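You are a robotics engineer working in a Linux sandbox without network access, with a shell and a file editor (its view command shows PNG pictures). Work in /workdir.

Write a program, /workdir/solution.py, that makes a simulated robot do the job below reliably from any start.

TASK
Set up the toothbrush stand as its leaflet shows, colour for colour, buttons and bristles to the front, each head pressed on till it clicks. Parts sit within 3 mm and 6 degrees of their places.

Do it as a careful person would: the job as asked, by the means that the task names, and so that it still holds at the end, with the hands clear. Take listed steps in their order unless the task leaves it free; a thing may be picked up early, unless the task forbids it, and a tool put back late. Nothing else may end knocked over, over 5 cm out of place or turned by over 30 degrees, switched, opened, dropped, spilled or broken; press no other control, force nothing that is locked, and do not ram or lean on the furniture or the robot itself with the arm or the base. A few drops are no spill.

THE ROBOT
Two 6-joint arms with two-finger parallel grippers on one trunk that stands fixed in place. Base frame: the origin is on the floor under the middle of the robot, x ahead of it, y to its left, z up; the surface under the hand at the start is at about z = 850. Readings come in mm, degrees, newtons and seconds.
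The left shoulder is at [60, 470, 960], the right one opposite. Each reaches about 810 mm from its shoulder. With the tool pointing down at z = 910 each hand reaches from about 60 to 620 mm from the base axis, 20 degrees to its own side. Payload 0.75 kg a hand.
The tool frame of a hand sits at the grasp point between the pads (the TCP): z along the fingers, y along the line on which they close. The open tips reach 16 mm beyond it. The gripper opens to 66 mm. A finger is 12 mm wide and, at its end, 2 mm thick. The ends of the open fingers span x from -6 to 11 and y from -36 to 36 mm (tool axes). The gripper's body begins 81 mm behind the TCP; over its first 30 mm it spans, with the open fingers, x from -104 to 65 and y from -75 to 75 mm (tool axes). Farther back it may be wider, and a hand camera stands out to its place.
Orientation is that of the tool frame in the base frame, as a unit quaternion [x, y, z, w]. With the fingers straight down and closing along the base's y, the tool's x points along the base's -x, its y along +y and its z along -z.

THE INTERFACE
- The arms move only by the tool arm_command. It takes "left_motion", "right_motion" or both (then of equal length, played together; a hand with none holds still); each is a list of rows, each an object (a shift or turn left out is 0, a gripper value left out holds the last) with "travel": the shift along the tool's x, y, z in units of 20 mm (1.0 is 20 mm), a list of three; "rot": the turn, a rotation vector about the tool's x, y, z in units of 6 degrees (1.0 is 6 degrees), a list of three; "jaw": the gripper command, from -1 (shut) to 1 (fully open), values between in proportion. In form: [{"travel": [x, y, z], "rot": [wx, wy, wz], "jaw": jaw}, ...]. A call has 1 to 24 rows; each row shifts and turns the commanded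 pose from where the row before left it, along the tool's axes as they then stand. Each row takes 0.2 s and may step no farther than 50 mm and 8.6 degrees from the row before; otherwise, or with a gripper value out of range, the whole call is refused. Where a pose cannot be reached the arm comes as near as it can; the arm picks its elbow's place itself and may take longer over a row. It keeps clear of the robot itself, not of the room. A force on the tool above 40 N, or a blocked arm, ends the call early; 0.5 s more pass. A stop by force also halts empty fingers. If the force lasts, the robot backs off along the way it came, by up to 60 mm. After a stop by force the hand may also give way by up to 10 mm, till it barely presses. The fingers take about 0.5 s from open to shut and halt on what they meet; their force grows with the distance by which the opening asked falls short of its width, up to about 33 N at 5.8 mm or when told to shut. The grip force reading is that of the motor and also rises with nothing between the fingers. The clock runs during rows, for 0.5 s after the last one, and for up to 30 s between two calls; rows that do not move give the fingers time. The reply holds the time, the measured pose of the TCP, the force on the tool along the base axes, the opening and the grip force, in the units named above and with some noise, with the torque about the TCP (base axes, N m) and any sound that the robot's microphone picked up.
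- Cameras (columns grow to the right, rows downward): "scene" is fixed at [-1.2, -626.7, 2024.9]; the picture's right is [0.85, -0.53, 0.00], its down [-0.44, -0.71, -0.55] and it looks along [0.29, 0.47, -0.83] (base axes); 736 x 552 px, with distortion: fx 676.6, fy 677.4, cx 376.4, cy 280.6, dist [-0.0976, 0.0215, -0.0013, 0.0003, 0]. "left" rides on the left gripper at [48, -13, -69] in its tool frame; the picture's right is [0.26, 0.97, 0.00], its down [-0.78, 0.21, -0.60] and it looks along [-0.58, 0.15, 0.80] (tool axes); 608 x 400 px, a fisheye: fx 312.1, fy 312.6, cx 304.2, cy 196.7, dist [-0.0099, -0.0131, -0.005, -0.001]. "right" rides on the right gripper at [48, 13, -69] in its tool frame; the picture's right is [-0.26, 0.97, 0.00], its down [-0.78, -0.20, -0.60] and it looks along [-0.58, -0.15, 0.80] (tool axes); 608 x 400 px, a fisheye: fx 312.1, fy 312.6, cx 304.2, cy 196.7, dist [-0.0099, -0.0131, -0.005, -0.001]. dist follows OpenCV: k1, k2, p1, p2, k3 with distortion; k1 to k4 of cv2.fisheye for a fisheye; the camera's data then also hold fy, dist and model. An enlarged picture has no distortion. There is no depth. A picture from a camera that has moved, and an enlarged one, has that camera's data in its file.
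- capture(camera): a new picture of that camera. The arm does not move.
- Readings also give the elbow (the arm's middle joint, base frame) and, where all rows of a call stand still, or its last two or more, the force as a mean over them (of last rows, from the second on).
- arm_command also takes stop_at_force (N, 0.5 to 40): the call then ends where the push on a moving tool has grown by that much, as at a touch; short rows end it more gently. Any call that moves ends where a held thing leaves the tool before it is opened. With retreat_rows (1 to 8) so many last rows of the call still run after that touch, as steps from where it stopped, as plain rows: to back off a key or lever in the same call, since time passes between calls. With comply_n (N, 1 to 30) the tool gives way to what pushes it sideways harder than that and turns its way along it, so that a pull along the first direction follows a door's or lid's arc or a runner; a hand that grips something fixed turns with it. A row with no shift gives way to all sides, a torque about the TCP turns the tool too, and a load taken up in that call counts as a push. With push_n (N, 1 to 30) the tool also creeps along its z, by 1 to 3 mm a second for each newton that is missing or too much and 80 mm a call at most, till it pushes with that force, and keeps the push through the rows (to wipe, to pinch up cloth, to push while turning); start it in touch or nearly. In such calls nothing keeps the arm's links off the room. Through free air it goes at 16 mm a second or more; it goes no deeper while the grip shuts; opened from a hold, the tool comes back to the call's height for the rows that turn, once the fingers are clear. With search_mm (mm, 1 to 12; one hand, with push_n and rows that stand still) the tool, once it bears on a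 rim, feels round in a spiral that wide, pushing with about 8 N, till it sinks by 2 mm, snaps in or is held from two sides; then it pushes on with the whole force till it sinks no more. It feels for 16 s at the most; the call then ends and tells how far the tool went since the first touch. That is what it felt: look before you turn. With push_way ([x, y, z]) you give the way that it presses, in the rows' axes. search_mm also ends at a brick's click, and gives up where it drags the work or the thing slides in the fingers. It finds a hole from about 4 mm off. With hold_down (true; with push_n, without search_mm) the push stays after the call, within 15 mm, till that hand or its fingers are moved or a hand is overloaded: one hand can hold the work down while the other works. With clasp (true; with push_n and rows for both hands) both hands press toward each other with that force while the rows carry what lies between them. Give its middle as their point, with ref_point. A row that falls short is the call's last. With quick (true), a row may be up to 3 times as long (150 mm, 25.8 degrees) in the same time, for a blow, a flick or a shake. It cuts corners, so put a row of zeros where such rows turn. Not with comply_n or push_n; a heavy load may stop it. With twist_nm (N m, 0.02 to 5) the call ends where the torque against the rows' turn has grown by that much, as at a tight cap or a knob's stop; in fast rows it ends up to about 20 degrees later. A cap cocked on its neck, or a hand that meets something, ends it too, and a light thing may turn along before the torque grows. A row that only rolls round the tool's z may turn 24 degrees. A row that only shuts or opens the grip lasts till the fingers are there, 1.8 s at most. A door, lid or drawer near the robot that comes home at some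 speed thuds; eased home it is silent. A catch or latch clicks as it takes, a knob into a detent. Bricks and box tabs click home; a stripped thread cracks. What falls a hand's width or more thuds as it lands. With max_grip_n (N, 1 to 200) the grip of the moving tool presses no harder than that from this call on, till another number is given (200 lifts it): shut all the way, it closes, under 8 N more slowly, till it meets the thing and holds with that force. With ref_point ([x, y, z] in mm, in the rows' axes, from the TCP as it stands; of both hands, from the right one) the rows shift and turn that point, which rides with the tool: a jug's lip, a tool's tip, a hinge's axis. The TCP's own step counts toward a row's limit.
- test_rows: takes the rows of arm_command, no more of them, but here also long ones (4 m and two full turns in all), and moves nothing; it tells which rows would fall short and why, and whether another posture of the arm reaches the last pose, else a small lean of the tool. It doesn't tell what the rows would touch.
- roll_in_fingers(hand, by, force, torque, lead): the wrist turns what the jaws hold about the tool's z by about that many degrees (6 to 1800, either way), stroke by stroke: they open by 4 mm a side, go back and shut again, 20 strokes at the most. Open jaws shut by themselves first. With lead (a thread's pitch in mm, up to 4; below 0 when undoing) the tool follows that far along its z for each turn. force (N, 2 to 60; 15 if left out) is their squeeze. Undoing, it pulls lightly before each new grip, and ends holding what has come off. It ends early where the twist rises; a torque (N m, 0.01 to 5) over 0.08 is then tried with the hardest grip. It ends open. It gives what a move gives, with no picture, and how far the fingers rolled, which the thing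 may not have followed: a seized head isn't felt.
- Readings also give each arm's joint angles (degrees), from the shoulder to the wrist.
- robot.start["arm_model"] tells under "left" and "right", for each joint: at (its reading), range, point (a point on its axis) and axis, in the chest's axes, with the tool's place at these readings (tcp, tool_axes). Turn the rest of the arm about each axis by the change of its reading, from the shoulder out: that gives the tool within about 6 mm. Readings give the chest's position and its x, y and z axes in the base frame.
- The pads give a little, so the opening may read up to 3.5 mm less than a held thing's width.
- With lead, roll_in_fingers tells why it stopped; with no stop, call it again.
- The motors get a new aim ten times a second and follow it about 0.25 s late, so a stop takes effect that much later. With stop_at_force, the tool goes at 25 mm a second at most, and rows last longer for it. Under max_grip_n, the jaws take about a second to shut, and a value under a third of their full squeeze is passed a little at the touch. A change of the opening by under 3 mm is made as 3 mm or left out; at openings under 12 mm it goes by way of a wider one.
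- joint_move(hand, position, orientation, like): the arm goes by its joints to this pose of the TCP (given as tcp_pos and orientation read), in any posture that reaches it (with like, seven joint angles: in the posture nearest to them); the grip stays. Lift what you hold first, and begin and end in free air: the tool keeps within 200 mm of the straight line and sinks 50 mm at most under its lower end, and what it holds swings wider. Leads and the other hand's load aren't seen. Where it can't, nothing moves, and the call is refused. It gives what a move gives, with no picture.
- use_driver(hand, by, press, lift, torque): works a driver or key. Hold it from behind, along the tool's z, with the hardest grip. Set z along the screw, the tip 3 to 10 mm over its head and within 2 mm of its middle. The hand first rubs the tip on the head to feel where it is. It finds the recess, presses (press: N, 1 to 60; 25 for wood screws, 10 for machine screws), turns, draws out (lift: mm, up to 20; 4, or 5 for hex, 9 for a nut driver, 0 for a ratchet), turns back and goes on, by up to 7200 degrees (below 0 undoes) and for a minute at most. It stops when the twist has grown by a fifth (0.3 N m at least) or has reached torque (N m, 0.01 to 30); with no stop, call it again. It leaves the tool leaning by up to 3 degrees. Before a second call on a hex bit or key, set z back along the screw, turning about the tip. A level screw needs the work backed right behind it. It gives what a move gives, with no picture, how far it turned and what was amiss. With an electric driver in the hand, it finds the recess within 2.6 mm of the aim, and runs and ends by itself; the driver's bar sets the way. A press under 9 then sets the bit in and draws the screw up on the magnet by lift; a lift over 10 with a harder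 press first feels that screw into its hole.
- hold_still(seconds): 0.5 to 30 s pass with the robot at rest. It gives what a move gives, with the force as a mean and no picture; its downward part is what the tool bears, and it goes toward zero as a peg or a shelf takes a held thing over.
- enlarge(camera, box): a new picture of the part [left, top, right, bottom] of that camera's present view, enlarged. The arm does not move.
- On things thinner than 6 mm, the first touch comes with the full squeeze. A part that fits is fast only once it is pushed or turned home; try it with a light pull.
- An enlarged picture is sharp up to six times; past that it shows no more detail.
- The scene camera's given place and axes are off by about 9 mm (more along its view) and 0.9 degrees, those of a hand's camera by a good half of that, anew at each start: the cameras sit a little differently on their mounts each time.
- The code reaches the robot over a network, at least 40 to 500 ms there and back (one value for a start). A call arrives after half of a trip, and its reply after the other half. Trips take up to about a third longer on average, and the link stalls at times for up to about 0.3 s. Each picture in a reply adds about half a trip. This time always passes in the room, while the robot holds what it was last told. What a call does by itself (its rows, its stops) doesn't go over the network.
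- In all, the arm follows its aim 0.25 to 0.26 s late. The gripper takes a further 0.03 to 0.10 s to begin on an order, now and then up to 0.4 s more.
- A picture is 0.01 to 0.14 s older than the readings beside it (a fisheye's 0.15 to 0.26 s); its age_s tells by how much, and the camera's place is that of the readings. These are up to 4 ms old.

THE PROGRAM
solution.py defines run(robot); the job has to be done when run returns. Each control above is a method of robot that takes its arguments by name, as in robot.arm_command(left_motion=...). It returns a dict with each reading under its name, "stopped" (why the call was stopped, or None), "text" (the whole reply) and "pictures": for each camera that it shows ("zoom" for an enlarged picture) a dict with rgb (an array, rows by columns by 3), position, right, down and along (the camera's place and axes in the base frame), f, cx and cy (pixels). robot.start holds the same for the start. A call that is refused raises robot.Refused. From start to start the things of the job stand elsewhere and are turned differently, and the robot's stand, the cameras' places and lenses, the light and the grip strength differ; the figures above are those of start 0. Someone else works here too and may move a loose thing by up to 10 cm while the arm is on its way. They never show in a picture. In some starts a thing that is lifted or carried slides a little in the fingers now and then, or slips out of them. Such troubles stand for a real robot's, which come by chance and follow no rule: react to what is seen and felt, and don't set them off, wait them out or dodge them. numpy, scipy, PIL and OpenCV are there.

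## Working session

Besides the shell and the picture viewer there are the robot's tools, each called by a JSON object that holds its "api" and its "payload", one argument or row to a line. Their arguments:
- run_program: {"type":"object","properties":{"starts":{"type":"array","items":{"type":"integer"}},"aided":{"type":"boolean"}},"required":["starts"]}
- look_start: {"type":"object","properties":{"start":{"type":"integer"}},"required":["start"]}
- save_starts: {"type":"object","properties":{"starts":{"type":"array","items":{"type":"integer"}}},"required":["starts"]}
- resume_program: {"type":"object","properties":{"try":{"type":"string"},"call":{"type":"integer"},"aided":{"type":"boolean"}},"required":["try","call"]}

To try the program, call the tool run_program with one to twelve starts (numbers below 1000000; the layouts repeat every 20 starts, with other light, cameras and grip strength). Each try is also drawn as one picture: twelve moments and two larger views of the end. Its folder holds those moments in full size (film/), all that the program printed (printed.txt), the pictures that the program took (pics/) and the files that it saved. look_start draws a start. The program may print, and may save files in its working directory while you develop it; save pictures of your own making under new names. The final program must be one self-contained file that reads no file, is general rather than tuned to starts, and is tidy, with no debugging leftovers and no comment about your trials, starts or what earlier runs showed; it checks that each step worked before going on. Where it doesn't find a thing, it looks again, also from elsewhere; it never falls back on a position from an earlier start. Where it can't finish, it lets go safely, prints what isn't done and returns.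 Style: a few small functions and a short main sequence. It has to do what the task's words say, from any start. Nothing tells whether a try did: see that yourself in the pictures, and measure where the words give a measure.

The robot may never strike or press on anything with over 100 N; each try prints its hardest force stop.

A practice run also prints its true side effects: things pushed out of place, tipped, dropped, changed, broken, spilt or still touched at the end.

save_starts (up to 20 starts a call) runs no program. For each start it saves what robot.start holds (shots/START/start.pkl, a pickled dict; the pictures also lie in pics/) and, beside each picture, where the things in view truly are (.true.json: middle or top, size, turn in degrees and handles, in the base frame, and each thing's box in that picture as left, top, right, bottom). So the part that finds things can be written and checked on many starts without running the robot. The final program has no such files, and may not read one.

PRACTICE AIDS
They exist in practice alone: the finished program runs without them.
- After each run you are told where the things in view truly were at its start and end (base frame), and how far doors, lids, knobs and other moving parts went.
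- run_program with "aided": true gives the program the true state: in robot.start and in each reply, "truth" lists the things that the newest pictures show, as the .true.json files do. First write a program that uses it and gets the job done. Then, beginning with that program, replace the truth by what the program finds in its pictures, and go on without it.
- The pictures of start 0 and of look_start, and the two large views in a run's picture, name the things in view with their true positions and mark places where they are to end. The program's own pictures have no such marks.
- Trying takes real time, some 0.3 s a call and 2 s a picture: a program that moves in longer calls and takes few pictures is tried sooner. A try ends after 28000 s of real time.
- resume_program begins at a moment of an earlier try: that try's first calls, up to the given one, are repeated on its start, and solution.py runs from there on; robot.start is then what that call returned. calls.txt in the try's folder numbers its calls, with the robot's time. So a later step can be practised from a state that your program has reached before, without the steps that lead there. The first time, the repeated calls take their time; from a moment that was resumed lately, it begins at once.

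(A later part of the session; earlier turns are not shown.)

```bash
cd /workdir; cat src/a_geo.py src/b_solid.py src/c_parts.py
```

```text
import contextlib
import functools
import itertools

import cv2
import numpy as np
from scipy.linalg import block_diag
from scipy.spatial import ConvexHull
from scipy.spatial.transform import Rotation

DEG = np.pi / 180
UP = np.array([0.0, 0.0, 1.0])
TABLE, TRAY = 850.0, 855.0


# ---------------------------------------------------------------- poses

def rot(vector):
    return cv2.Rodrigues(np.asarray(vector, float))[0]


def ry(a):
    c, s = np.cos(a), np.sin(a)
    return np.array([[c, 0, s], [0, 1, 0], [-s, 0, c]])


def rz(a):
    c, s = np.cos(a), np.sin(a)
    return np.array([[c, -s, 0], [s, c, 0], [0, 0, 1]])


def rotvec(T):
    return Rotation.from_matrix(T[:3, :3]).as_rotvec()


def pose(R=np.eye(3), p=(0, 0, 0)):
    T = np.eye(4)
    T[:3, :3], T[:3, 3] = R, p
    return T


def shift(x=0.0, y=0.0, z=0.0):
    return pose(p=(x, y, z))


def inv(T):
    return pose(T[:3, :3].T, -T[:3, :3].T @ T[:3, 3])


def apply(T, points):
    return np.asarray(points, float) @ T[:3, :3].T + T[:3, 3]


def nudged(T, d):
    """T shifted by d[:3] and turned by d[3:], both in its own axes."""
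    return T @ pose(rot(d[3:]), d[:3])


def offset(A, B):
    """The nudge that takes A to B."""
    D = inv(A) @ B
    return np.r_[D[:3, 3], rotvec(D)]


def adjoint(T):
    """The matrix that restates a nudge of the frame T in the axes that T is given in."""
    R = T[:3, :3]
    return np.block([[R, np.cross(T[:3, 3], R.T).T], [np.zeros((3, 3)), R]])


def root(cov):
    values, vectors = np.linalg.eigh(cov)
    return vectors * np.sqrt(values.clip(1e-14))


def norm(v):
    return np.linalg.norm(v, axis=-1)


def wrap(angle, period=2 * np.pi):
    return (angle + period / 2) % period - period / 2


def heading(v):
    return np.arctan2(v[1], v[0])


def lean(T):
    return np.arccos(np.clip(T[2, 2], -1, 1))

from a_geo import *  # DEV

# ---------------------------------------------------------------- solids

TONES = {  # log brightness, red against green, blue against yellow
    "teal": (4.72, -0.46, 0.17), "white": (5.22, 0.07, -0.13), "cream": (5.35, 0.05, -0.11), "grey": (4.95, 0.08, -0.15),
    "steel": (4.9, 0.1, -0.18), "black": (3.98, 0.13, -0.18), "yellow": (4.98, 0.19, -0.89), "pink": (5.0, 0.38, -0.17),
    "green": (4.58, -0.39, -0.35), "blue": (4.5, -0.24, 0.48), "slate": (4.8, -0.21, 0.14), "orange": (4.85, 0.39, -0.97),
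    "mint": (4.45, -0.52, -0.04), "purple": (4.62, 0.32, 0.27), "button": (4.7, 0.04, -0.06), "bristle": (4.9, -0.28, 0.3)}


class Solid:
    """The convex hull of some points, less any convex hollows. One without a colour only blocks and hides."""

    def __init__(self, points, colour="", holes=(), creases=True):
        self.points, self.colour = np.array(points, float), colour
        self.holes = [Solid(h, colour) for h in holes]
        hull = ConvexHull(self.points)
        faces = hull.equations
        self.planes = np.unique(faces.round(6), axis=0)
        self.middle = (self.points.min(0) + self.points.max(0)) / 2
        self.radius = norm(self.points - self.middle).max()
        a, b = np.repeat(np.arange(len(faces)), 3), hull.neighbors.ravel()
        bend = (faces[a, :3] * faces[b, :3]).sum(1)
        real = (a < b) & (bend < 0.999999)
        self.ends = hull.simplices[:, [[1, 2], [2, 0], [0, 1]]].reshape(-1, 2)[real]
        self.sides = np.stack([faces[a[real]], faces[b[real]]], 1)
        self.sharp = (bend[real] < 0.6) & creases
        self.round = len(self.points) > 8 and np.allclose(np.cov(self.points[:, :2].T), self.points[:, 0] @ self.points[:, 0] / (len(self.points) - 1) * np.eye(2))
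        self.facets, self.normals = self.points[hull.simplices], faces[:, :3]

    def skin(self, count):
        """Points spread over the surface, with their normals."""
        a, b, c = self.facets.transpose(1, 0, 2)
        area = np.cumsum(norm(np.cross(b - a, c - a)))
        i = np.searchsorted(area, (np.arange(count) + 0.5) / count * area[-1])
        mix = np.random.default_rng(0).dirichlet((1, 1, 1), count)
        return np.einsum("nk,nkj->nj", mix, self.facets[i]), self.normals[i]

    def span(self, starts, rays, grow):
        """The stretch of each ray that lies in the hull."""
        gap = starts @ self.planes[:, :3].T + self.planes[:, 3] - grow
        rate = rays @ self.planes[:, :3].T + 1e-12
        t = -gap / rate
        return np.where(rate < 0, t, 0).max(1).clip(0), np.where(rate > 0, t, 1).min(1).clip(None, 1)

    def hides(self, starts, rays, grow):
        t = (((self.middle - starts) * rays).sum(1) / (rays * rays).sum(1)).clip(0, 1)
        hit = norm(starts + t[:, None] * rays - self.middle) < self.radius + grow
        if hit.any():
            starts, rays = starts[hit], rays[hit]
            enter, leave = self.span(starts, rays, grow)
            solid = leave > enter
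            for hole in self.holes:
                first, last = hole.span(starts, rays, 0.05 - min(grow, 0))
                solid &= (first > enter) | (last < leave)
            hit[hit] = solid
        return hit

    def distance(self, points):
        gap = (points @ self.planes[:, :3].T + self.planes[:, 3]).max(-1)
        for hole in self.holes:
            walls = hole.planes[hole.planes[:, 2] < 0.9]
            gap = np.maximum(gap, 0.01 - (points @ walls[:, :3].T + walls[:, 3]).max(-1))
        return gap


class Shape:
    """A rigid thing made of solids."""

    def __init__(self, *solids):
        self.solids = solids
        self.points = np.vstack([s.points for s in solids])
        self.low, self.high = self.points.min(0), self.points.max(0)
        self.middle = (self.low + self.high) / 2
        self.radius = norm(self.points - self.middle).max()
        parts = [(s, 1) for s in solids] + [(h, -1) for s in solids for h in s.holes]
        self.ends = np.vstack([s.points[s.ends] for s, _ in parts])
        self.sides = np.vstack([s.sides for s, _ in parts])
        self.sharp = np.hstack([s.sharp for s, _ in parts])
        self.outer = np.hstack([np.full(len(s.ends), sign > 0) for s, sign in parts])
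        self.round = np.hstack([np.full(len(s.ends), s.round) for s, _ in parts])
        self.painted = np.hstack([np.full(len(s.ends), s.colour != "") for s, _ in parts])
        self.tones = np.vstack([np.tile(TONES.get(s.colour, (0, 0, 0)), (len(s.ends), 1)) for s, _ in parts])

    def paint(self):
        """Points on the open surface, with their normals and tones."""
        parts = []
        for solid in self.solids:
            points, normals = solid.skin(200)
            free = np.flatnonzero(self.distance(points) > -0.005)
            free = free[solid.distance(points[free]) < 0.005]
            free = free[np.linspace(0, len(free) - 1, 40 if solid is self.solids[0] else 10).astype(int)]
            parts.append((points[free], normals[free], np.tile(TONES[solid.colour], (len(free), 1))))
        return [np.vstack(p) for p in zip(*parts)]

    def hides(self, points, eye, grow=-0.12):
        hidden = np.zeros(len(points), bool)
        for solid in self.solids:
            hidden |= solid.hides(points, eye - points, grow)
        return hidden

    def distance(self, points):
        return np.min([s.distance(points) for s in self.solids], 0)


def lathe(*profile, at=(0, 0), n=36):
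    """Points of a turned body; the profile lists (radius, height)."""
    a = np.arange(n) * 2 * np.pi / n
    return np.vstack([np.c_[at[0] + r * np.cos(a), at[1] + r * np.sin(a), np.full(n, z)] for r, z in profile])


def block(x, y, z0, z1, at=(0, 0), fillet=0.0):
    """Points of a box with half sizes x and y."""
    signs = np.array(list(itertools.product((-1, 1), repeat=3)))
    corners = signs * (np.array([x, y, (z1 - z0) / 2]) - fillet) + (*at, (z0 + z1) / 2)
    if not fillet:
        return corners
    arc = np.array([v for v in itertools.product(range(4), repeat=3) if sum(v) == 3])
    return (corners[:, None] + fillet * signs[:, None] * arc / norm(arc)[:, None]).reshape(-1, 3)

from b_solid import *  # DEV

# ---------------------------------------------------------------- the kit (mm; z up from the foot, front towards -y)

def turned(colour, *profile, **options):
    return Solid(lathe(*profile, **options), colour, creases=False)


def sleeve(colour, inner, outer, z0, z1, at=(0, 0)):
    return Solid(lathe((outer, z0), (outer, z1), at=at), colour, [lathe((inner, z0), (inner, z1), at=at)])


def fence(x, y, wall, z1, at):
    return Solid(block(x + wall, y + wall, DECK, z1, at), "grey", [block(x, y, DECK, z1, at)])


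def oval(x, y, z):
    return lathe((1, z)) * (x, y, 1)


def handle_shape(colour):
    button = [(x, -y, z) for x, z, _ in lathe((5.05, 0), at=(0, 98), n=20) for y in (np.sqrt(14 ** 2 - x ** 2), 14.7)]
    return Shape(Solid(lathe((13, 0), (13.9, 0.9), (13.9, 123.5), (11, 136)), colour),
                 turned(colour, (6.45, 136), (6.45, 144.1), (5.55, 145)),
                 turned("steel", (2.15, 145), (2.15, 164.3), (1.55, 164.9), n=16),
                 Solid(button, "button", creases=False))


def finger(side, rear):
    """The end of a finger, or all of it, when the jaws are shut."""
    sections = [(16.5, -2.6, 7.2, 0, 1.6), (-30, -19.4, 16.1, 4.6, 22.5)]
    if rear:
        sections = [(-27, -18.8, 16, 4, 21.7), (-45, -27, 27, 5.5, 26), (-55, -30, 28, 6, 26), (-78, -24, 21, 6, 26)]
    return np.array([(x, side * y, z) for z, x0, x1, y0, y1 in sections for x in (x0, x1) for y in (y0, y1)])


@functools.lru_cache(8)
def jaws_shape(width):
    return Shape(*[Solid(finger(side, rear) + (0, side * width / 2, 0), "" if rear else "black", creases=False)
                   for side in (1, -1) for rear in (False, True)])


BOXES = [((-38, -76, -100), (20, 76, -71), 12), ((10, -25, -108), (34, 25, -86), 10), ((30, -22, -92), (65, 22, -69), 9),
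         ((-104, -22, -140), (-40, 22, -90), 14), ((-38, -40, -135), (20, 40, -100), 16), ((-32, -32, -225), (32, 32, -135), 24)]
PALM = Shape(*[Solid(list(itertools.product(*zip(low, high)))) for low, high, _ in BOXES])
DECK = 22.0
ROW, CUP_AT, TUBE_AT, FLOSS_AT = (0, 27.9), (-78, -28.9), (0, -30), (75, -30)
BASE = Shape(Solid(block(120, 60, 1.8, DECK, fillet=4.3), "cream", creases=False),
             fence(96.05, 23.1, 2.75, 26.3, ROW), fence(22.1, 10.1, 2.65, 33.4, FLOSS_AT),
             sleeve("grey", 25, 28, DECK, 29.7, CUP_AT), sleeve("grey", 16.6, 19.8, DECK, 37.5, TUBE_AT),
             *[turned("grey", (3.95, DECK), (3.95, 28.5), (3.15, 29.3), at=(x, ROW[1]), n=20) for x in (-65, 0, 65)])
BAR = Shape(Solid(block(95, 22, 0, 18), "teal", [lathe((14.45, 0), (14.45, 18), at=(x, 0)) for x in (-65, 0, 65)]))
HEAD = Shape(turned("white", (7.65, 0), (7.65, 20.9), (4.05, 36)), turned("white", (3.65, 36), (3.65, 57), n=20),
             Solid(block(6.1, 3.1, 54.8, 76, (0, 0.55), 2.5), "white", creases=False),
             Solid(block(4.8, 4.5, 57.1, 74.3, (0, -6.5)), "white", creases=False),
             Solid(block(1.6, 4.6, 56.9, 74.5, (0, -6.6)), "bristle", creases=False))
COVER = Shape(Solid(block(10.3, 10.3, 0, 23.7), "slate", creases=False))
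CUP = Shape(Solid(lathe((24, 0), (28, 80), n=48), "orange", [lathe((21.3, 3), (25.2, 80), n=48)]))
TUBE = Shape(turned("mint", (16, 0), (16, 19.1)), Solid(oval(15.4, 15.4, 19.1).tolist() + oval(15.4, 15.4, 24.9).tolist(), "white"),
             Solid(np.vstack([oval(15.4, 15.4, 24.9), oval(19.7, 9.8, 69.2)]), "mint"),
             Solid(np.vstack([oval(19.7, 9.8, 69.2), oval(23.6, 0.8, 124)]), "white"))
FLOSS = Shape(Solid(block(20.9, 9, 0, 48, fillet=4.9), "purple", creases=False))
COLLAR = Shape(Solid(lathe((19, 0), (19, 19), n=12)))
LEAFLET = Shape(Solid([(x, y, z) for x, z in ((0, 0), (0, 10), (110, 330), (200, 330), (200, 0)) for y in (-240, 240)]))


class Kind:
    """A sort of part: its shape, the turn after which it looks the same (0 if any), and how finely to try turns."""

    def __init__(self, shape, period, tries, level=TABLE + 4):
        self.shape, self.period, self.tries, self.level = shape, period * DEG, tries, level


KINDS = {"base": Kind(BASE, 360, 48, TABLE), "bar": Kind(BAR, 180, 15), "cup": Kind(CUP, 0, 1),
         "tube": Kind(TUBE, 180, 6), "floss": Kind(FLOSS, 180, 6), "cover": Kind(COVER, 90, 3), "head": Kind(HEAD, 360, 6),
         **{f"{c} handle": Kind(handle_shape(c), 360, 1) for c in ("white", "black", "pink")},
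         **{f"{c} ring": Kind(Shape(sleeve(c, 6.75, 11, 0, 8.8)), 0, 1, TABLE + 10) for c in ("blue", "yellow", "green")}}
```

```bash
cd /workdir; cat src/d_see.py
```

```text
from c_parts import *  # DEV

# ---------------------------------------------------------------- pictures

def likeness(tones, wanted):
    return 1 / (1 + ((((tones - wanted) / (0.3, 0.09, 0.09)) ** 2).sum(-1) / 6) ** 2)


class Picture:
    """A picture with its lens, and the edges in it."""

    def __init__(self, data):
        self.rgb = data["rgb"]
        self.place = pose(np.array([data["right"], data["down"], data["along"]]).T, data["position"])
        self.place[:3, :3] = rot(rotvec(self.place))
        self.fisheye, self.dist = data.get("model") == "fisheye", data.get("dist")
        self.focal = np.array([data["f"], data.get("fy", data["f"])])
        self.centre = np.array([data["cx"], data["cy"]])
        self.size = np.array(self.rgb.shape[1::-1])
        level = np.log(self.rgb.astype(np.float32) + 30)
        self.tones = level @ np.float32([[0.3, 0.9, -0.45], [0.5, -0.9, -0.45], [0.2, 0, 0.9]])
        self.smooth = cv2.GaussianBlur(self.tones, (0, 0), 0.7)
        self.cache = {}

    def project(self, points):
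        """Pixels of points given in the camera's axes."""
        xy, z = points[..., :2], points[..., 2:]
        if not self.fisheye:
            return self.centre + self.focal * xy / np.maximum(z, 1e-3)
        r = norm(xy)[..., None] + 1e-9
        t = np.arctan2(r, z)
        return self.centre + self.focal * xy / r * t * np.polyval([*self.dist[::-1], 1], np.minimum(t, 1.2) ** 2)

    def holds(self, pixels, margin=3):
        inside = ((pixels > margin) & (pixels < self.size - 1 - margin)).all(-1)
        if self.fisheye:
            inside &= norm((pixels - self.centre) / self.focal) < 0.97
        return inside

    def match(self, pixels, tones):
        """How much the pixels look like the tones."""
        u, v = np.moveaxis((pixels + 0.5).clip(0, self.size - 1).astype(int), -1, 0)
        return likeness(self.smooth[v, u], tones)

    def edge_maps(self, level):
        """Edge strength across each of eight directions, spread over 2 ** level pixels."""
        if level not in self.cache:
            step = 2 ** max(level - 1, 0)
            tones = self.tones if level < 2 else cv2.GaussianBlur(self.tones, (0, 0), step / 3)[::step, ::step]
            gx, gy = (cv2.Sobel(tones, -1, i, 1 - i, scale=1 / 8) for i in (1, 0))
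            xx, xy, yy = (cv2.transform(a * b, np.ones((1, 3))) for a, b in ((gx, gx), (gx, gy), (gy, gy)))
            maps = []
            for a in np.arange(8) * np.pi / 8:
                c, s = np.float32([np.cos(a), np.sin(a)])
                across = c * c * xx + 2 * c * s * xy + s * s * yy
                strength = across / (xx + yy + 0.03 ** 2) * (across / (xx + yy + 1e-9)) ** 2
                if level:
                    strength = cv2.dilate(strength, np.ones((3, 3), np.uint8))
                maps.append(cv2.GaussianBlur(strength, (0, 0), 1.0 if level else 0.7))
            self.cache[level] = np.array(maps), step
        return self.cache[level]

    def profiles(self, pixels, normals, reach):
        """The tones along each normal, in half-pixel steps."""
        steps = np.arange(-2 * reach, 2 * reach + 1) / 2
        tones = 0
        for side in (-1.5, 0, 1.5):
            at = (pixels + side * normals[:, ::-1] * (1, -1))[:, None] + steps[:, None] * normals[:, None]
            tones = tones + cv2.remap(self.tones, at.astype(np.float32), None, cv2.INTER_CUBIC,
                                      borderMode=cv2.BORDER_REPLICATE) / 3
        return steps, tones


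class Outline:
    """Points on the edges of a shape that a picture should show, with the shape at T in the camera's axes."""

    def __init__(self, shape, T, picture, screens=(), count=500):
        eye = inv(T)[:3, 3]
        facing = shape.sides[..., :3] @ eye + shape.sides[..., 3] > 0
        rim = (facing[:, 0] != facing[:, 1]) & shape.outer
        edges = np.flatnonzero((rim | shape.sharp & (facing[:, 0] | ~shape.outer)) & shape.painted)
        a, b = shape.ends[edges, 0], shape.ends[edges, 1]
        pieces = np.ceil(norm(b - a) / 8).astype(int)
        part = np.arange(pieces.sum()) - np.repeat(np.cumsum(pieces) - pieces, pieces)
        edges, way = np.repeat(edges, pieces), np.repeat((b - a) / pieces[:, None], pieces, 0)
        a = np.repeat(a, pieces, 0) + way * part[:, None]
        ua, ub = picture.project(apply(T, a)), picture.project(apply(T, a + way))
        near = picture.holds(ua, -20) & picture.holds(ub, -20) | picture.holds((ua + ub) / 2)
        length = norm(ub - ua) * near
        run = np.cumsum(length)
        self.spacing = max(run[-1] / count, 1.5)
        at = np.arange(self.spacing / 2, run[-1], self.spacing)
        i = np.searchsorted(run, at)
        points = a[i] + way[i] * (1 - (run[i] - at) / length[i])[:, None]
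        bare = ~shape.hides(points, eye)
        seen = bare & picture.holds(picture.project(apply(T, points)))
        for other, S, grow in screens:
            if seen.any():
                seen[seen] = ~other.hides(apply(inv(S) @ T, points[seen]), inv(S)[:3, 3], grow)
        self.share = seen.sum() / max(bare.sum(), 1) * (norm(way) @ near) / norm(way).sum()
        self.picture, self.points, self.edge = picture, points[seen], edges[i[seen]]
        self.way = way[i[seen]] / norm(way[i[seen]])[:, None]
        self.out = shape.sides[self.edge, :, :3].sum(1)
        self.rim, self.tones, self.round = rim[self.edge], shape.tones[self.edge], shape.round[self.edge]
        self.place(T)

    def place(self, T):
        """Pixels, outward normals and how the pixels move with a nudge of the shape."""
        near = self.picture.project(apply(T, self.points[:, None] + 0.01 * np.eye(4, 3, -1)))
        self.pixels, slope = near[:, 0], (near[:, 1:] - near[:, :1]).transpose(0, 2, 1) / 0.01
        self.motion = np.concatenate([slope, np.cross(self.points[:, None], slope)], 2)
        self.motion[self.round, :, 5] = 0
        along, out = (np.einsum("nij,nj->ni", slope, v) for v in (self.way, self.out))
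        normals = along[:, ::-1] * (1, -1) / (norm(along)[:, None] + 1e-9)
        self.normals = normals * np.where((normals * out).sum(1) < 0, -1, 1)[:, None]
        self.rate = np.einsum("ni,nij->nj", self.normals, self.motion)

    def scores(self, nudges, level):
        """How well the outline lies on edges, with its own colours inside, after each nudge."""
        maps, step = self.picture.edge_maps(level)
        some = slice(None, None, len(self.points) // 100 + 1)
        at = self.pixels[some] + np.tensordot(nudges, self.motion[some], (1, 2))
        u, v = np.moveaxis((at / step + 0.5).clip(0, np.array(maps.shape[:0:-1]) - 1).astype(int), -1, 0)
        way = np.round(heading(self.normals[some].T) * 8 / np.pi).astype(int) % 8
        inner = at[:, ::3] - (2 + step / 2) * self.normals[some][::3]
        return maps[way, v, u].mean(1) + 0.3 * self.picture.match(inner, self.tones[some][::3]).mean(1)

    def misses(self, sigma):
        """Distance along each normal to the likeliest edge, the trust in it and the colour's match inside it."""
        steps, tones = self.picture.profiles(self.pixels, self.normals, int(np.ceil(2.5 * sigma)) + 2)
        strength = norm(tones[:, 2:] - tones[:, :-2])
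        left, mid, right, steps = strength[:, 2:-4], strength[:, 3:-3], strength[:, 4:-2], steps[4:-4]
        match = likeness(tones[:, :-8], self.tones[:, None])
        worth = (mid >= left) * (mid > right) * mid / (mid + 0.06) * np.exp(-0.5 * (steps / sigma) ** 2)
        worth *= np.where(self.rim[:, None], 0.4 + 0.6 * match, 1)
        n, k = np.arange(len(mid)), worth.argmax(1)
        left, mid, right = left[n, k], mid[n, k], right[n, k]
        miss = steps[k] + 0.25 * ((left - right) / (left - 2 * mid + right - 1e-9)).clip(-1, 1)
        return miss, (worth[n, k] > 0) * mid ** 4 / (mid ** 4 + 0.05 ** 4), match[n, k]


def search(shape, T, L, picture, screens):
    """Coarse to fine search for the nudge L z that lays the outline best on the picture's edges."""
    z, spread, rng = np.zeros(6), np.eye(6) * 1.4, np.random.default_rng(0)
    for _ in range(6):
        outline = Outline(shape, nudged(T, L @ z), picture, screens, 250)
        if len(outline.points) < 15:
            break
        reach = np.sqrt(((outline.motion @ L @ spread) ** 2).sum((1, 2)).mean())
        if reach < 1.5:
            break
        level = int(np.clip(np.log2(reach / 2.5) + 0.5, 0, 4))
        steps = np.vstack([np.zeros(6), rng.standard_normal((800, 6)) @ spread.T])
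        merit = outline.scores(steps @ L.T, level) - 0.002 * ((z + steps) ** 2).sum(1)
        best = steps[np.argsort(-merit)[:12]]
        z = z + best[0]
        spread = root(0.5 * (best - best[0]).T @ (best - best[0]) / 11 + 0.08 * spread @ spread.T)
    return z


class Fit:
    """The pose of a shape near T that best explains a picture; T is doubtful by the covariance cov."""

    def __init__(self, shape, T, cov, picture, screens):
        L = root(cov)
        self.T, self.length, self.share, self.edges, self.colour = T, 0, 0, 0, 0
        z = search(shape, T, L, picture, screens)
        scale = picture.focal[0] / norm(apply(T, shape.middle))
        for n, sigma in enumerate((2.5, 1.8, 1.3, 1.0, 1.0)):
            if n in (0, 3):
                outline = Outline(shape, nudged(T, L @ z), picture, screens)
                if len(outline.points) < 15:
                    return
            outline.place(nudged(T, L @ z))
            miss, trust, match = outline.misses(sigma)
            A, step = outline.rate @ L, np.zeros(6)
            unit = min(outline.spacing / 20, 40 / len(miss)) / (0.35 ** 2 + (0.1 * scale) ** 2)
            for _ in range(3):
                weight = unit * trust / (1 + ((miss - A @ step) / (0.7 * sigma + 0.05 * scale)) ** 2) ** 2
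                step = np.linalg.solve(A.T @ (weight[:, None] * A) + np.eye(6), A.T @ (weight * miss) - z)
            z = z + step
        self.information = outline.rate.T @ (weight[:, None] * outline.rate)
        self.pull = outline.rate.T @ (weight * (miss + A @ (z - step)))
        self.surprise, self.T, self.length, self.share = norm(z), nudged(T, L @ z), len(miss) * outline.spacing, outline.share
        self.edges = (trust * (np.abs(miss - A @ step) < 0.8 + 0.1 * scale)).mean()
        self.colour = match[outline.rim].sum() / max(outline.rim.sum(), 1)

    @property
    def quality(self):
        return self.edges * min(1, self.colour / 0.6)


def sightings(shape, rests, spots, picture, camera):
    """Scores and poses of a shape in one of its rests, shifted to one of the spots; only where its colour shows."""
    body = shape.solids[0]
    probe = body.middle + lathe((0.37 * np.ptp(body.points, axis=0)[:2].min(), 0), n=5)
    for rest in rests:
        pixels = picture.project(apply(inv(camera), spots[:, None] + apply(rest, probe)))
        tinted = spots[(picture.match(pixels, TONES[body.colour]) * picture.holds(pixels)).mean(1) > 0.3]
        cells, members = np.unique((tinted / 60).round(), axis=0, return_inverse=True)
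        for k in range(len(cells)):
            near = tinted[members == k]
            outline = Outline(shape, inv(camera) @ shift(*near.mean(0)) @ rest, picture, count=100)
            if outline.share > 0.5 and len(outline.points) > 15:
                scores = outline.scores(np.c_[(near - near.mean(0)) @ rest[:3, :3], 0 * near], 1)
                yield scores.max(), shift(*near[scores.argmax()]) @ rest


def edge_sightings(shape, rests, spots, picture, camera):
    """The same by edges, for a flat thing; the picture is first redrawn as if it looked straight down."""
    down, f = pose(np.diag([1.0, -1, -1]), camera[:3, 3]), (camera[2, 3] - TABLE) / 2.2
    v, u = np.mgrid[-190:190, -190:190]
    at = picture.project(apply(inv(camera) @ down, np.dstack([u, v, 0 * u + f]))).astype(np.float32)
    plan = Picture({"rgb": cv2.remap(picture.rgb, at, None, cv2.INTER_LINEAR), "f": f, "cx": 190, "cy": 190,
                    **dict(zip(("right", "down", "along", "position"), down[:3].T))})
    spots = spots[picture.holds(picture.project(apply(inv(camera), spots + TABLE * UP)))]
    below = camera[:3, 3] * (1, 1, 0)
    for rest in rests if len(spots) else []:
        outline = Outline(shape, inv(down) @ shift(*below) @ rest, plan)
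        scores = outline.scores(np.c_[(spots - below) @ rest[:3, :3], 0 * spots], 1)
        yield scores.max(), shift(*spots[scores.argmax()]) @ rest


def likeliest(sightings, points, count):
    """The best few poses that put the points in different places."""
    best = []
    for score, T in sorted(sightings, key=lambda s: -s[0]):
        if score < 0.15 or len(best) == count:
            break
        if all(norm(apply(T, points) - apply(other, points)).max() > 20 for other in best):
            best.append(T)
    return best
```

```bash
cd /workdir; cat src/e_arm.py src/f_world.py
```

```text
from d_see import *  # DEV

# ---------------------------------------------------------------- the arms

UPPER, CROOK, FOREARM, HAND = np.hypot(300, 59.55), np.arctan2(59.55, 300), 300.0, 199.8
LOWEST, HIGHEST = np.array([[-170, -95, 24, -165, 10, -170], [170, 64, 165, 165, 120, 170]]) * DEG
FRICTION = np.array([0.3, 0.62, 0.38, 0.1, 0.05, 0.35]) * DEG  # how far each joint trails its aim
STIFFNESS = np.array([130, 270, 230, 45, 70, 10]) * 1000.0  # N mm per radian
WEIGHTS = np.array([12.5, 9.2, 6.0])  # N, as borne at the elbow, the wrist and the middle of the hand


def aimed(p, azimuth, tilt):
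    """The tool at p with level jaws, leaning from straight down towards the azimuth."""
    return pose(rz(azimuth) @ ry(np.pi - tilt), p)


def linkage(shoulder, q):
    """The tool's pose, and a point on each joint's axis with that axis."""
    waist = rz(q[0])
    elbow = shoulder + waist @ ry(q[1] + CROOK)[:, 2] * UPPER
    fore = waist @ ry(q[1] + q[2])
    wrist, rolled = elbow + fore[:, 2] * FOREARM, fore @ rz(q[3])
    R = rolled @ ry(q[4]) @ rz(q[5])
    axes = np.array([UP, waist[:, 1], waist[:, 1], fore[:, 2], rolled[:, 1], R[:, 2]])
    return pose(R, wrist + R[:, 2] * HAND), np.array([shoulder, shoulder, elbow, wrist, wrist, wrist]), axes


def angles(shoulder, T, flip=1):
    """The joint angles for a pose of the tool; beyond reach the elbow comes out straight."""
    wrist = T[:3, 3] - HAND * T[:3, 2] - shoulder
    d, slope = norm(wrist), np.arctan2(norm(wrist[:2]), wrist[2])
    a, b = (np.arccos(np.clip((u * u + d * d - v * v) / (2 * u * d), -1, 1)) for u, v in ((UPPER, FOREARM), (FOREARM, UPPER)))
    M = (rz(heading(wrist)) @ ry(slope + b)).T @ T[:3, :3]
    return np.array([heading(wrist), slope - a - CROOK, a + b + CROOK, np.arctan2(flip * M[1, 2], flip * M[0, 2]),
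                     flip * lean(M), np.arctan2(flip * M[2, 1], -flip * M[2, 0])])


class Motors:
    """One arm as its motors know it: what they read, and what they must be told to get somewhere."""

    def __init__(self, robot, hand):
        self.robot, self.hand, self.side = robot, hand, 1 if hand == "left" else -1
        self.shoulder = np.array([60.0, 470.0 * self.side, 960.0])
        self.bias, self.way = np.zeros(6), np.zeros(6)
        self.note(robot.start)
        self.aim = self.q - self.sag(self.q)

    def note(self, reply):
        reading = {key[len(self.hand) + 1:]: value for key, value in reply.items() if key.startswith(self.hand + "_")}
        self.read = pose(Rotation.from_quat(reading["orientation"]).as_matrix(), reading["tcp_pos"])
        self.posture = reading["joint angles"]
        self.q = angles(self.shoulder, self.read, np.copysign(1, self.posture[5]))
        self.width, self.force = reading["gripper_width"], np.array(reading["force"])

    def place(self, q):
        return linkage(self.shoulder, q)[0]

    def sag(self, q):
        T, points, axes = linkage(self.shoulder, q)
        arms = np.array([points[2] - points[1], points[3] - points[2], 100 * T[:3, 2]]) * WEIGHTS[:, None]
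        moments = np.cross(np.cumsum(arms[::-1], 0)[::-1], -UP)
        return (moments[[0, 0, 1, 2, 2, 2]] * axes).sum(1) / STIFFNESS

    def give(self, q, force, point):
        """How far the aim has to lie beyond q for the tool to push with a force at a point."""
        _, points, axes = linkage(self.shoulder, q)
        return np.cross(axes, point - points) @ force / STIFFNESS

    def aims(self, path, extra=0.0):
        """Aims that make the joints pass along a path against their sag and friction."""
        aims, last = [], self.q
        for q in path:
            self.way = np.clip((q - last) / (0.08 * DEG), -1, 1)
            aims.append(q - self.sag(q) + self.bias + self.way * FRICTION)
            last = q
        return np.add(aims, extra)

    def rows(self, aims):
        """The rows of arm_command that lead through the aims."""
        rows = []
        for aim in aims:
            A, B = self.place(self.aim), self.place(aim)
            step = offset(A, B)
            n = int(max(norm(step[:3]) / 48, norm(step[3:]) / (8.4 * DEG))) + 1
            for k in range(n):
                travel = rot(step[3:] * k / n).T @ step[:3] / n
                rows.append({"travel": (travel / 20).tolist(), "rot": (step[3:] / n / (6 * DEG)).tolist()})
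            self.aim = aim
        return rows

    def learn(self, goal):
        """Take in how far the joints that moved freely came to rest from the goal."""
        self.bias += np.where(np.abs(self.way) > 0.99, 0.4, 0.2) * (goal - self.q).clip(-0.6 * DEG, 0.6 * DEG)
from e_arm import *  # DEV

# ---------------------------------------------------------------- what is known, and how well

def doubt(mm, degrees):
    return np.r_[np.broadcast_to(mm, 3), np.broadcast_to(degrees, 3) * DEG]


SLACK = doubt(1.0, 0.25)
FIT_ERROR = np.diag(doubt(0.12, 0.1) ** 2)
ROOM = np.array([[225, -640], [690, 560]])


class Belief:
    """The joint covariance of all frames: a Kalman filter that calibrates the arms while it places the parts."""

    def __init__(self, size):
        self.frames, self.cov = [], np.zeros((6 * size, 6 * size))

    def absorb(self, fit, J):
        """Take in a fit of a pose that depends on the unknowns as J tells."""
        link = self.cov @ J.T
        gain = link @ np.linalg.inv(np.eye(6) + fit.information @ (J @ link + FIT_ERROR))
        self.cov -= gain @ fit.information @ link.T
        self.cov = (self.cov + self.cov.T) / 2
        for frame in self.frames:
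            frame.correct(gain[frame.slot] @ fit.pull)


class Frame:
    """A pose relative to a parent frame, or to the room. Its error is a twist in the parent's axes."""

    def __init__(self, belief, parent=None, local=np.eye(4), spread=np.zeros(6)):
        self.belief, self.slot = belief, slice(6 * len(belief.frames), 6 * len(belief.frames) + 6)
        belief.frames.append(self)
        self.reset(parent, local, spread)

    def reset(self, parent, local, spread):
        self.parent, self.local = parent, local
        self.forget(0, spread)

    def forget(self, keep, spread, about=np.eye(4)):
        """Keep a share of what is known of the frame and add new doubt, given about a place in its own axes."""
        self.belief.cov[self.slot] *= keep
        self.belief.cov[:, self.slot] *= keep
        L = adjoint(self.local @ about) * spread
        self.belief.cov[self.slot, self.slot] += L @ L.T

    def correct(self, d):
        self.local = nudged(self.local, adjoint(inv(self.local)) @ d)

    @property
    def pose(self):
        return self.parent.pose @ self.local if self.parent else self.local

    def twists(self):
        return adjoint(self.parent.pose) if self.parent else np.eye(6)

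    def sway(self):
        """How the frame moves in the room with each of the belief's unknowns."""
        J = self.parent.sway() if self.parent else np.zeros((6, len(self.belief.cov)))
        J[:, self.slot] = self.twists()
        return J

    def against(self, other):
        """How the frame moves, in its own axes, as seen from another."""
        return adjoint(inv(self.pose)) @ (self.sway() - (other.sway() if other else 0))

    def spread(self, other):
        J = self.against(other)
        return np.sqrt(np.diag(J @ self.belief.cov @ J.T).clip(0))

    def attach(self, parent):
        """Go with another parent from now on."""
        local = inv(parent.pose) @ self.pose if parent else self.pose
        J, cov = adjoint(local) @ self.against(parent), self.belief.cov
        cov[self.slot] = J @ cov
        cov[:, self.slot] = cov @ J.T
        self.parent, self.local = parent, local


class Chain(Frame):
    """An arm's links, whose joints stand off their readings by unknown angles."""

    def __init__(self, belief, motors):
        super().__init__(belief, spread=np.array([1.2, 0.4, 0.4, 3.0, 1.8, 3.5]) * DEG)
        self.motors, self.errors = motors, np.zeros(6)

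    def correct(self, d):
        self.errors = self.errors + d

    @property
    def pose(self):
        return self.motors.place(self.motors.q + self.errors)

    def twists(self):
        _, points, axes = linkage(self.motors.shoulder, self.motors.q + self.errors)
        return np.c_[np.cross(points, axes), axes].T


class Thing(Frame):
    def __init__(self, belief, name, kind):
        super().__init__(belief)
        self.name, self.kind, self.shape = name, kind, kind.shape
        self.known, self.placed, self.turn_known = False, False, False

    def loosen(self, mm, degrees):
        self.forget(1, doubt(mm, degrees), shift(*self.shape.middle))

    @property
    def middle(self):
        return apply(self.pose, self.shape.middle)


class Arm(Motors):
    """An arm as it truly stands."""

    def __init__(self, robot, hand, belief):
        super().__init__(robot, hand)
        self.lens = Picture(robot.start["pictures"][hand])
        self.mount = inv(self.read) @ self.lens.place
        self.chain = Chain(belief, self)
        self.tool = Frame(belief, self.chain, spread=SLACK)
        self.camera = Frame(belief, self.tool, self.mount, doubt((3.5, 3.5, 6), 0.45))
        self.held, self.heard = None, ""

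    def update(self, reply):
        """Take in new readings; the error that the model doesn't explain changes as the arm travels."""
        before = self.read
        self.note(reply)
        keep = np.exp(-norm(offset(before, self.read) * (1, 1, 1, 200, 200, 200)) / 500)
        self.tool.local = nudged(np.eye(4), keep * offset(np.eye(4), self.tool.local))
        self.tool.forget(keep, np.sqrt(1 - keep ** 2) * SLACK)

    def parts(self):
        return [(PALM, self.tool.pose), (jaws_shape(round(self.width, 1)), self.tool.pose)]

    def joints(self, T):
        """The readings at which the tool truly is at T."""
        return angles(self.shoulder, T @ inv(self.tool.local)) - self.chain.errors

    def truly(self, q):
        return self.place(q + self.chain.errors) @ self.tool.local

    def reach(self, T):
        """The readings for T if the arm gets there, else None."""
        q = self.joints(T)
        return q if (q > LOWEST).all() and (q < HIGHEST).all() else None

    def line(self, T, step=6.0):
        """A straight path from here to T."""
        here = self.tool.pose
        d = offset(here, T)
        n = int(max(norm(d[:3]) / step, norm(d[3:]) * 300 / step)) + 1
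        return [self.joints(nudged(here, d * (k + 1) / n)) for k in range(n)]

    def sweep(self, corners):
        """A path from here through joint angles, eased at its corners."""
        path, last = [], self.q
        for q in corners:
            span = max(norm(self.place(q)[:3, 3] - self.place(last)[:3, 3]) / 26, np.abs(q - last).max() / (4 * DEG))
            n = int(span) + 2
            path += [last + (q - last) * (1 - np.cos(np.pi * (k + 1) / n)) / 2 for k in range(n)]
            last = q
        return path

    def send(self, rows, **options):
        """Play rows; false if the robot stopped them."""
        self.heard = ""
        for first in range(0, len(rows), 24):
            reply = self.robot.arm_command(**{self.hand + "_motion": rows[first:first + 24]}, **options)
            self.update(reply)
            self.heard += reply["text"]
            if reply["stopped"]:
                self.rest()
                return False
        return True

    def rest(self):
        """After a stop, tell the arm outright to stay where it is, so that its aim is known again."""
        self.aim = self.q - self.sag(self.q)
        T = self.place(self.aim)
        with contextlib.suppress(self.robot.Refused):
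            self.update(self.robot.joint_move(hand=self.hand, position=T[:3, 3].tolist(), like=list(self.posture),
                                              orientation=Rotation.from_matrix(T[:3, :3]).as_quat().tolist()))
            note("rest", self.read[:3, 3] - self.place(self.aim + self.sag(self.aim))[:3, 3])  # DEV

    def follow(self, path, extra=0.0, free=True):
        done = self.send(self.rows(self.aims(path, extra)) + [{}])
        note("follow", self, path[-1], free)  # DEV
        if done and free:
            self.learn(path[-1])
        return done

    def miss(self, T):
        """How far the fingertips, or the foot of what they hold, are from where they would be at T."""
        points = [(0, 0, 10)] + ([self.held.local[:3, 3]] if self.held else [])
        return norm(apply(T, points) - apply(self.tool.pose, points)).max()

    def settle(self, T, within=0.8, tries=5):
        self.follow(self.line(T))
        for _ in range(tries):
            if self.miss(T) < within:
                break
            self.follow([self.joints(T)])

    def slide(self, *shifts, step=2.0):
        """Shift the aim without turning it, which the robot follows far more finely than a turn."""
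        A, rows = self.place(self.aim), []
        for d in shifts:
            n = int(norm(d) / step) + 1
            rows += [{"travel": (A[:3, :3].T @ d / n / 20).tolist()}] * n
        self.aim = angles(self.shoulder, shift(*np.sum(shifts, 0)) @ A)
        return self.send(rows + [{}])

    def slope(self, T):
        """The way up from T, per mm of height, along which waist, shoulder and elbow each keep their direction."""
        q = self.joints(T)
        d = np.subtract(*[linkage(self.shoulder, a)[1][3] for a in (q - np.array([0.2, 0.45, 0.9, 0, 0, 0]) * DEG, q)])
        return d / d[2]

    def jaws(self, width, **options):
        return self.send([{"jaw": float(np.clip(width / 33 - 1, -1, 1))}, {}], **options)


class View:
    """A picture from a hand's camera, and the fitting of things to it."""

    def __init__(self, world, arm, data):
        self.arm, self.other, self.things, self.picture = arm, world.other(arm), world.things, Picture(data)
        self.lens = inv(arm.read @ arm.mount) @ self.picture.place
        self.jaws = jaws_shape(round(arm.width, 1))

    @property
    def pose(self):
        return self.arm.camera.pose @ self.lens

    def screens(self, thing):
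        """What may stand between the camera and a thing."""
        camera = inv(self.pose)
        screens = [(self.jaws, camera @ self.arm.tool.pose, 0.8 + norm(self.arm.camera.spread(self.arm.tool)[:3]))]
        if norm(self.other.tool.pose[:3, 3] - thing.middle) < 250:
            screens += [(shape, camera @ T, 1.2) for shape, T in self.other.parts()]
        at = apply(camera, thing.middle)
        for other in self.things:
            there = apply(camera, other.middle)
            apart = np.arccos(np.clip(at @ there / norm(at) / norm(there), -1, 1))
            if other is not thing and other.known and apart < 1.5 * (thing.shape.radius / norm(at) + other.shape.radius / norm(there)):
                screens.append((other.shape, camera @ other.pose, -0.3))
        return screens

    def fit(self, thing, screens=None):
        J = thing.against(self.arm.camera)
        cov = J @ thing.belief.cov @ J.T + FIT_ERROR
        fit = Fit(thing.shape, inv(self.pose) @ thing.pose, cov, self.picture, self.screens(thing) if screens is None else screens)
        return fit, J

    def track(self, thing):
        """True if the thing is about where it was thought to be, False if it isn't, None if the view can't tell."""
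        at = apply(inv(self.pose), thing.middle)
        margin = -self.picture.focal[0] * thing.shape.radius / norm(at)
        if norm(at) > 520 or not self.picture.holds(self.picture.project(at), margin) and norm(at) > 200:
            return None
        fit, J = self.fit(thing)
        note("track", self, thing, fit)  # DEV
        if fit.length < 40:
            return None
        if fit.quality > 0.5 and fit.surprise < 6:
            thing.belief.absorb(fit, J)
            return True
        return False if fit.quality < 0.35 or fit.length > 150 else None

    def find(self, thing):
        """Search the whole view for a thing that stands upright."""
        kind, shape = thing.kind, thing.shape
        step = np.clip(np.ptp(shape.solids[0].points, axis=0)[:2].min() / 7, 3, 7)
        spots = np.mgrid[ROOM[0, 0]:ROOM[1, 0]:step, ROOM[0, 1]:ROOM[1, 1]:step, :1].reshape(3, -1).T
        spots = spots[norm(spots[:, :2] - self.pose[:2, 3]) < 330]
        bodies = [(t.shape.solids[0], inv(t.pose)) for t in self.things if t.known and t is not thing]

        def vacant(points):
            return np.min([np.full(len(points), 9.0)] + [body.distance(apply(T, points)) for body, T in bodies], 0) > 4

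        spots = spots[vacant(spots + (0, 0, kind.level + 4))]
        rests = [pose(rz(kind.period * k / kind.tries - np.pi / 2), (0, 0, kind.level)) for k in range(kind.tries)]
        spread = doubt((step, step, 0.3 if shape is BASE else 2.5), (0.2, 0.2, 10 if kind.period else 0))
        best = None
        scan, marks = (edge_sightings, shape.points) if shape is BASE else (sightings, [shape.middle])
        for T in likeliest(scan(shape, rests, spots, self.picture, self.pose), marks, 4):
            thing.reset(None, T, spread)
            fit, _ = self.fit(thing)
            note("find", self, thing, fit)  # DEV
            if fit.share > 0.55 and fit.quality > (best[0] if best else 0.57) and vacant(apply(self.pose @ fit.T, [8 * UP]))[0]:
                best = fit.quality, T
        if best:
            thing.reset(None, best[1], spread)
            fit, J = self.fit(thing)
            thing.forget(1, doubt((300, 300, 0), (0, 0, 90 * bool(kind.period))))
            thing.belief.absorb(fit, J)
            thing.known, thing.turn_known = True, kind.period < 6 or shape is BASE
        return bool(best)

    def find_turn(self, thing):
        """Try a thing at every turn about its axis, and take the one that stands out."""
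        turns = np.arange(0, thing.kind.period - DEG, 5 * DEG)
        T = inv(self.pose) @ thing.pose
        screens, scale, scores = self.screens(thing), self.picture.focal[0] / norm(apply(T, thing.shape.middle)), []
        for turn in turns:
            outline = Outline(thing.shape, T @ pose(rz(turn)), self.picture, screens)
            miss, trust, _ = outline.misses(1 + 0.3 * scale) if len(outline.points) else np.zeros((3, 0))
            fit = trust * np.exp(-(miss / (0.7 + 0.3 * scale)) ** 2) - 0.3
            scores.append(fit[~outline.round].sum() * outline.spacing / scale)
        scores = np.array(scores)
        best = scores.argmax()
        rivals = np.abs(wrap(turns - turns[best], thing.kind.period)) > 35 * DEG
        note("turn", thing.name, turns[best] / DEG, scores[best], scores[rivals].max())  # DEV
        if scores[best] - scores[rivals].max() > 5:
            thing.local = thing.local @ pose(rz(turns[best]))
            thing.loosen(0.2, (0, 0, 5))
            thing.turn_known = bool(self.track(thing))
```

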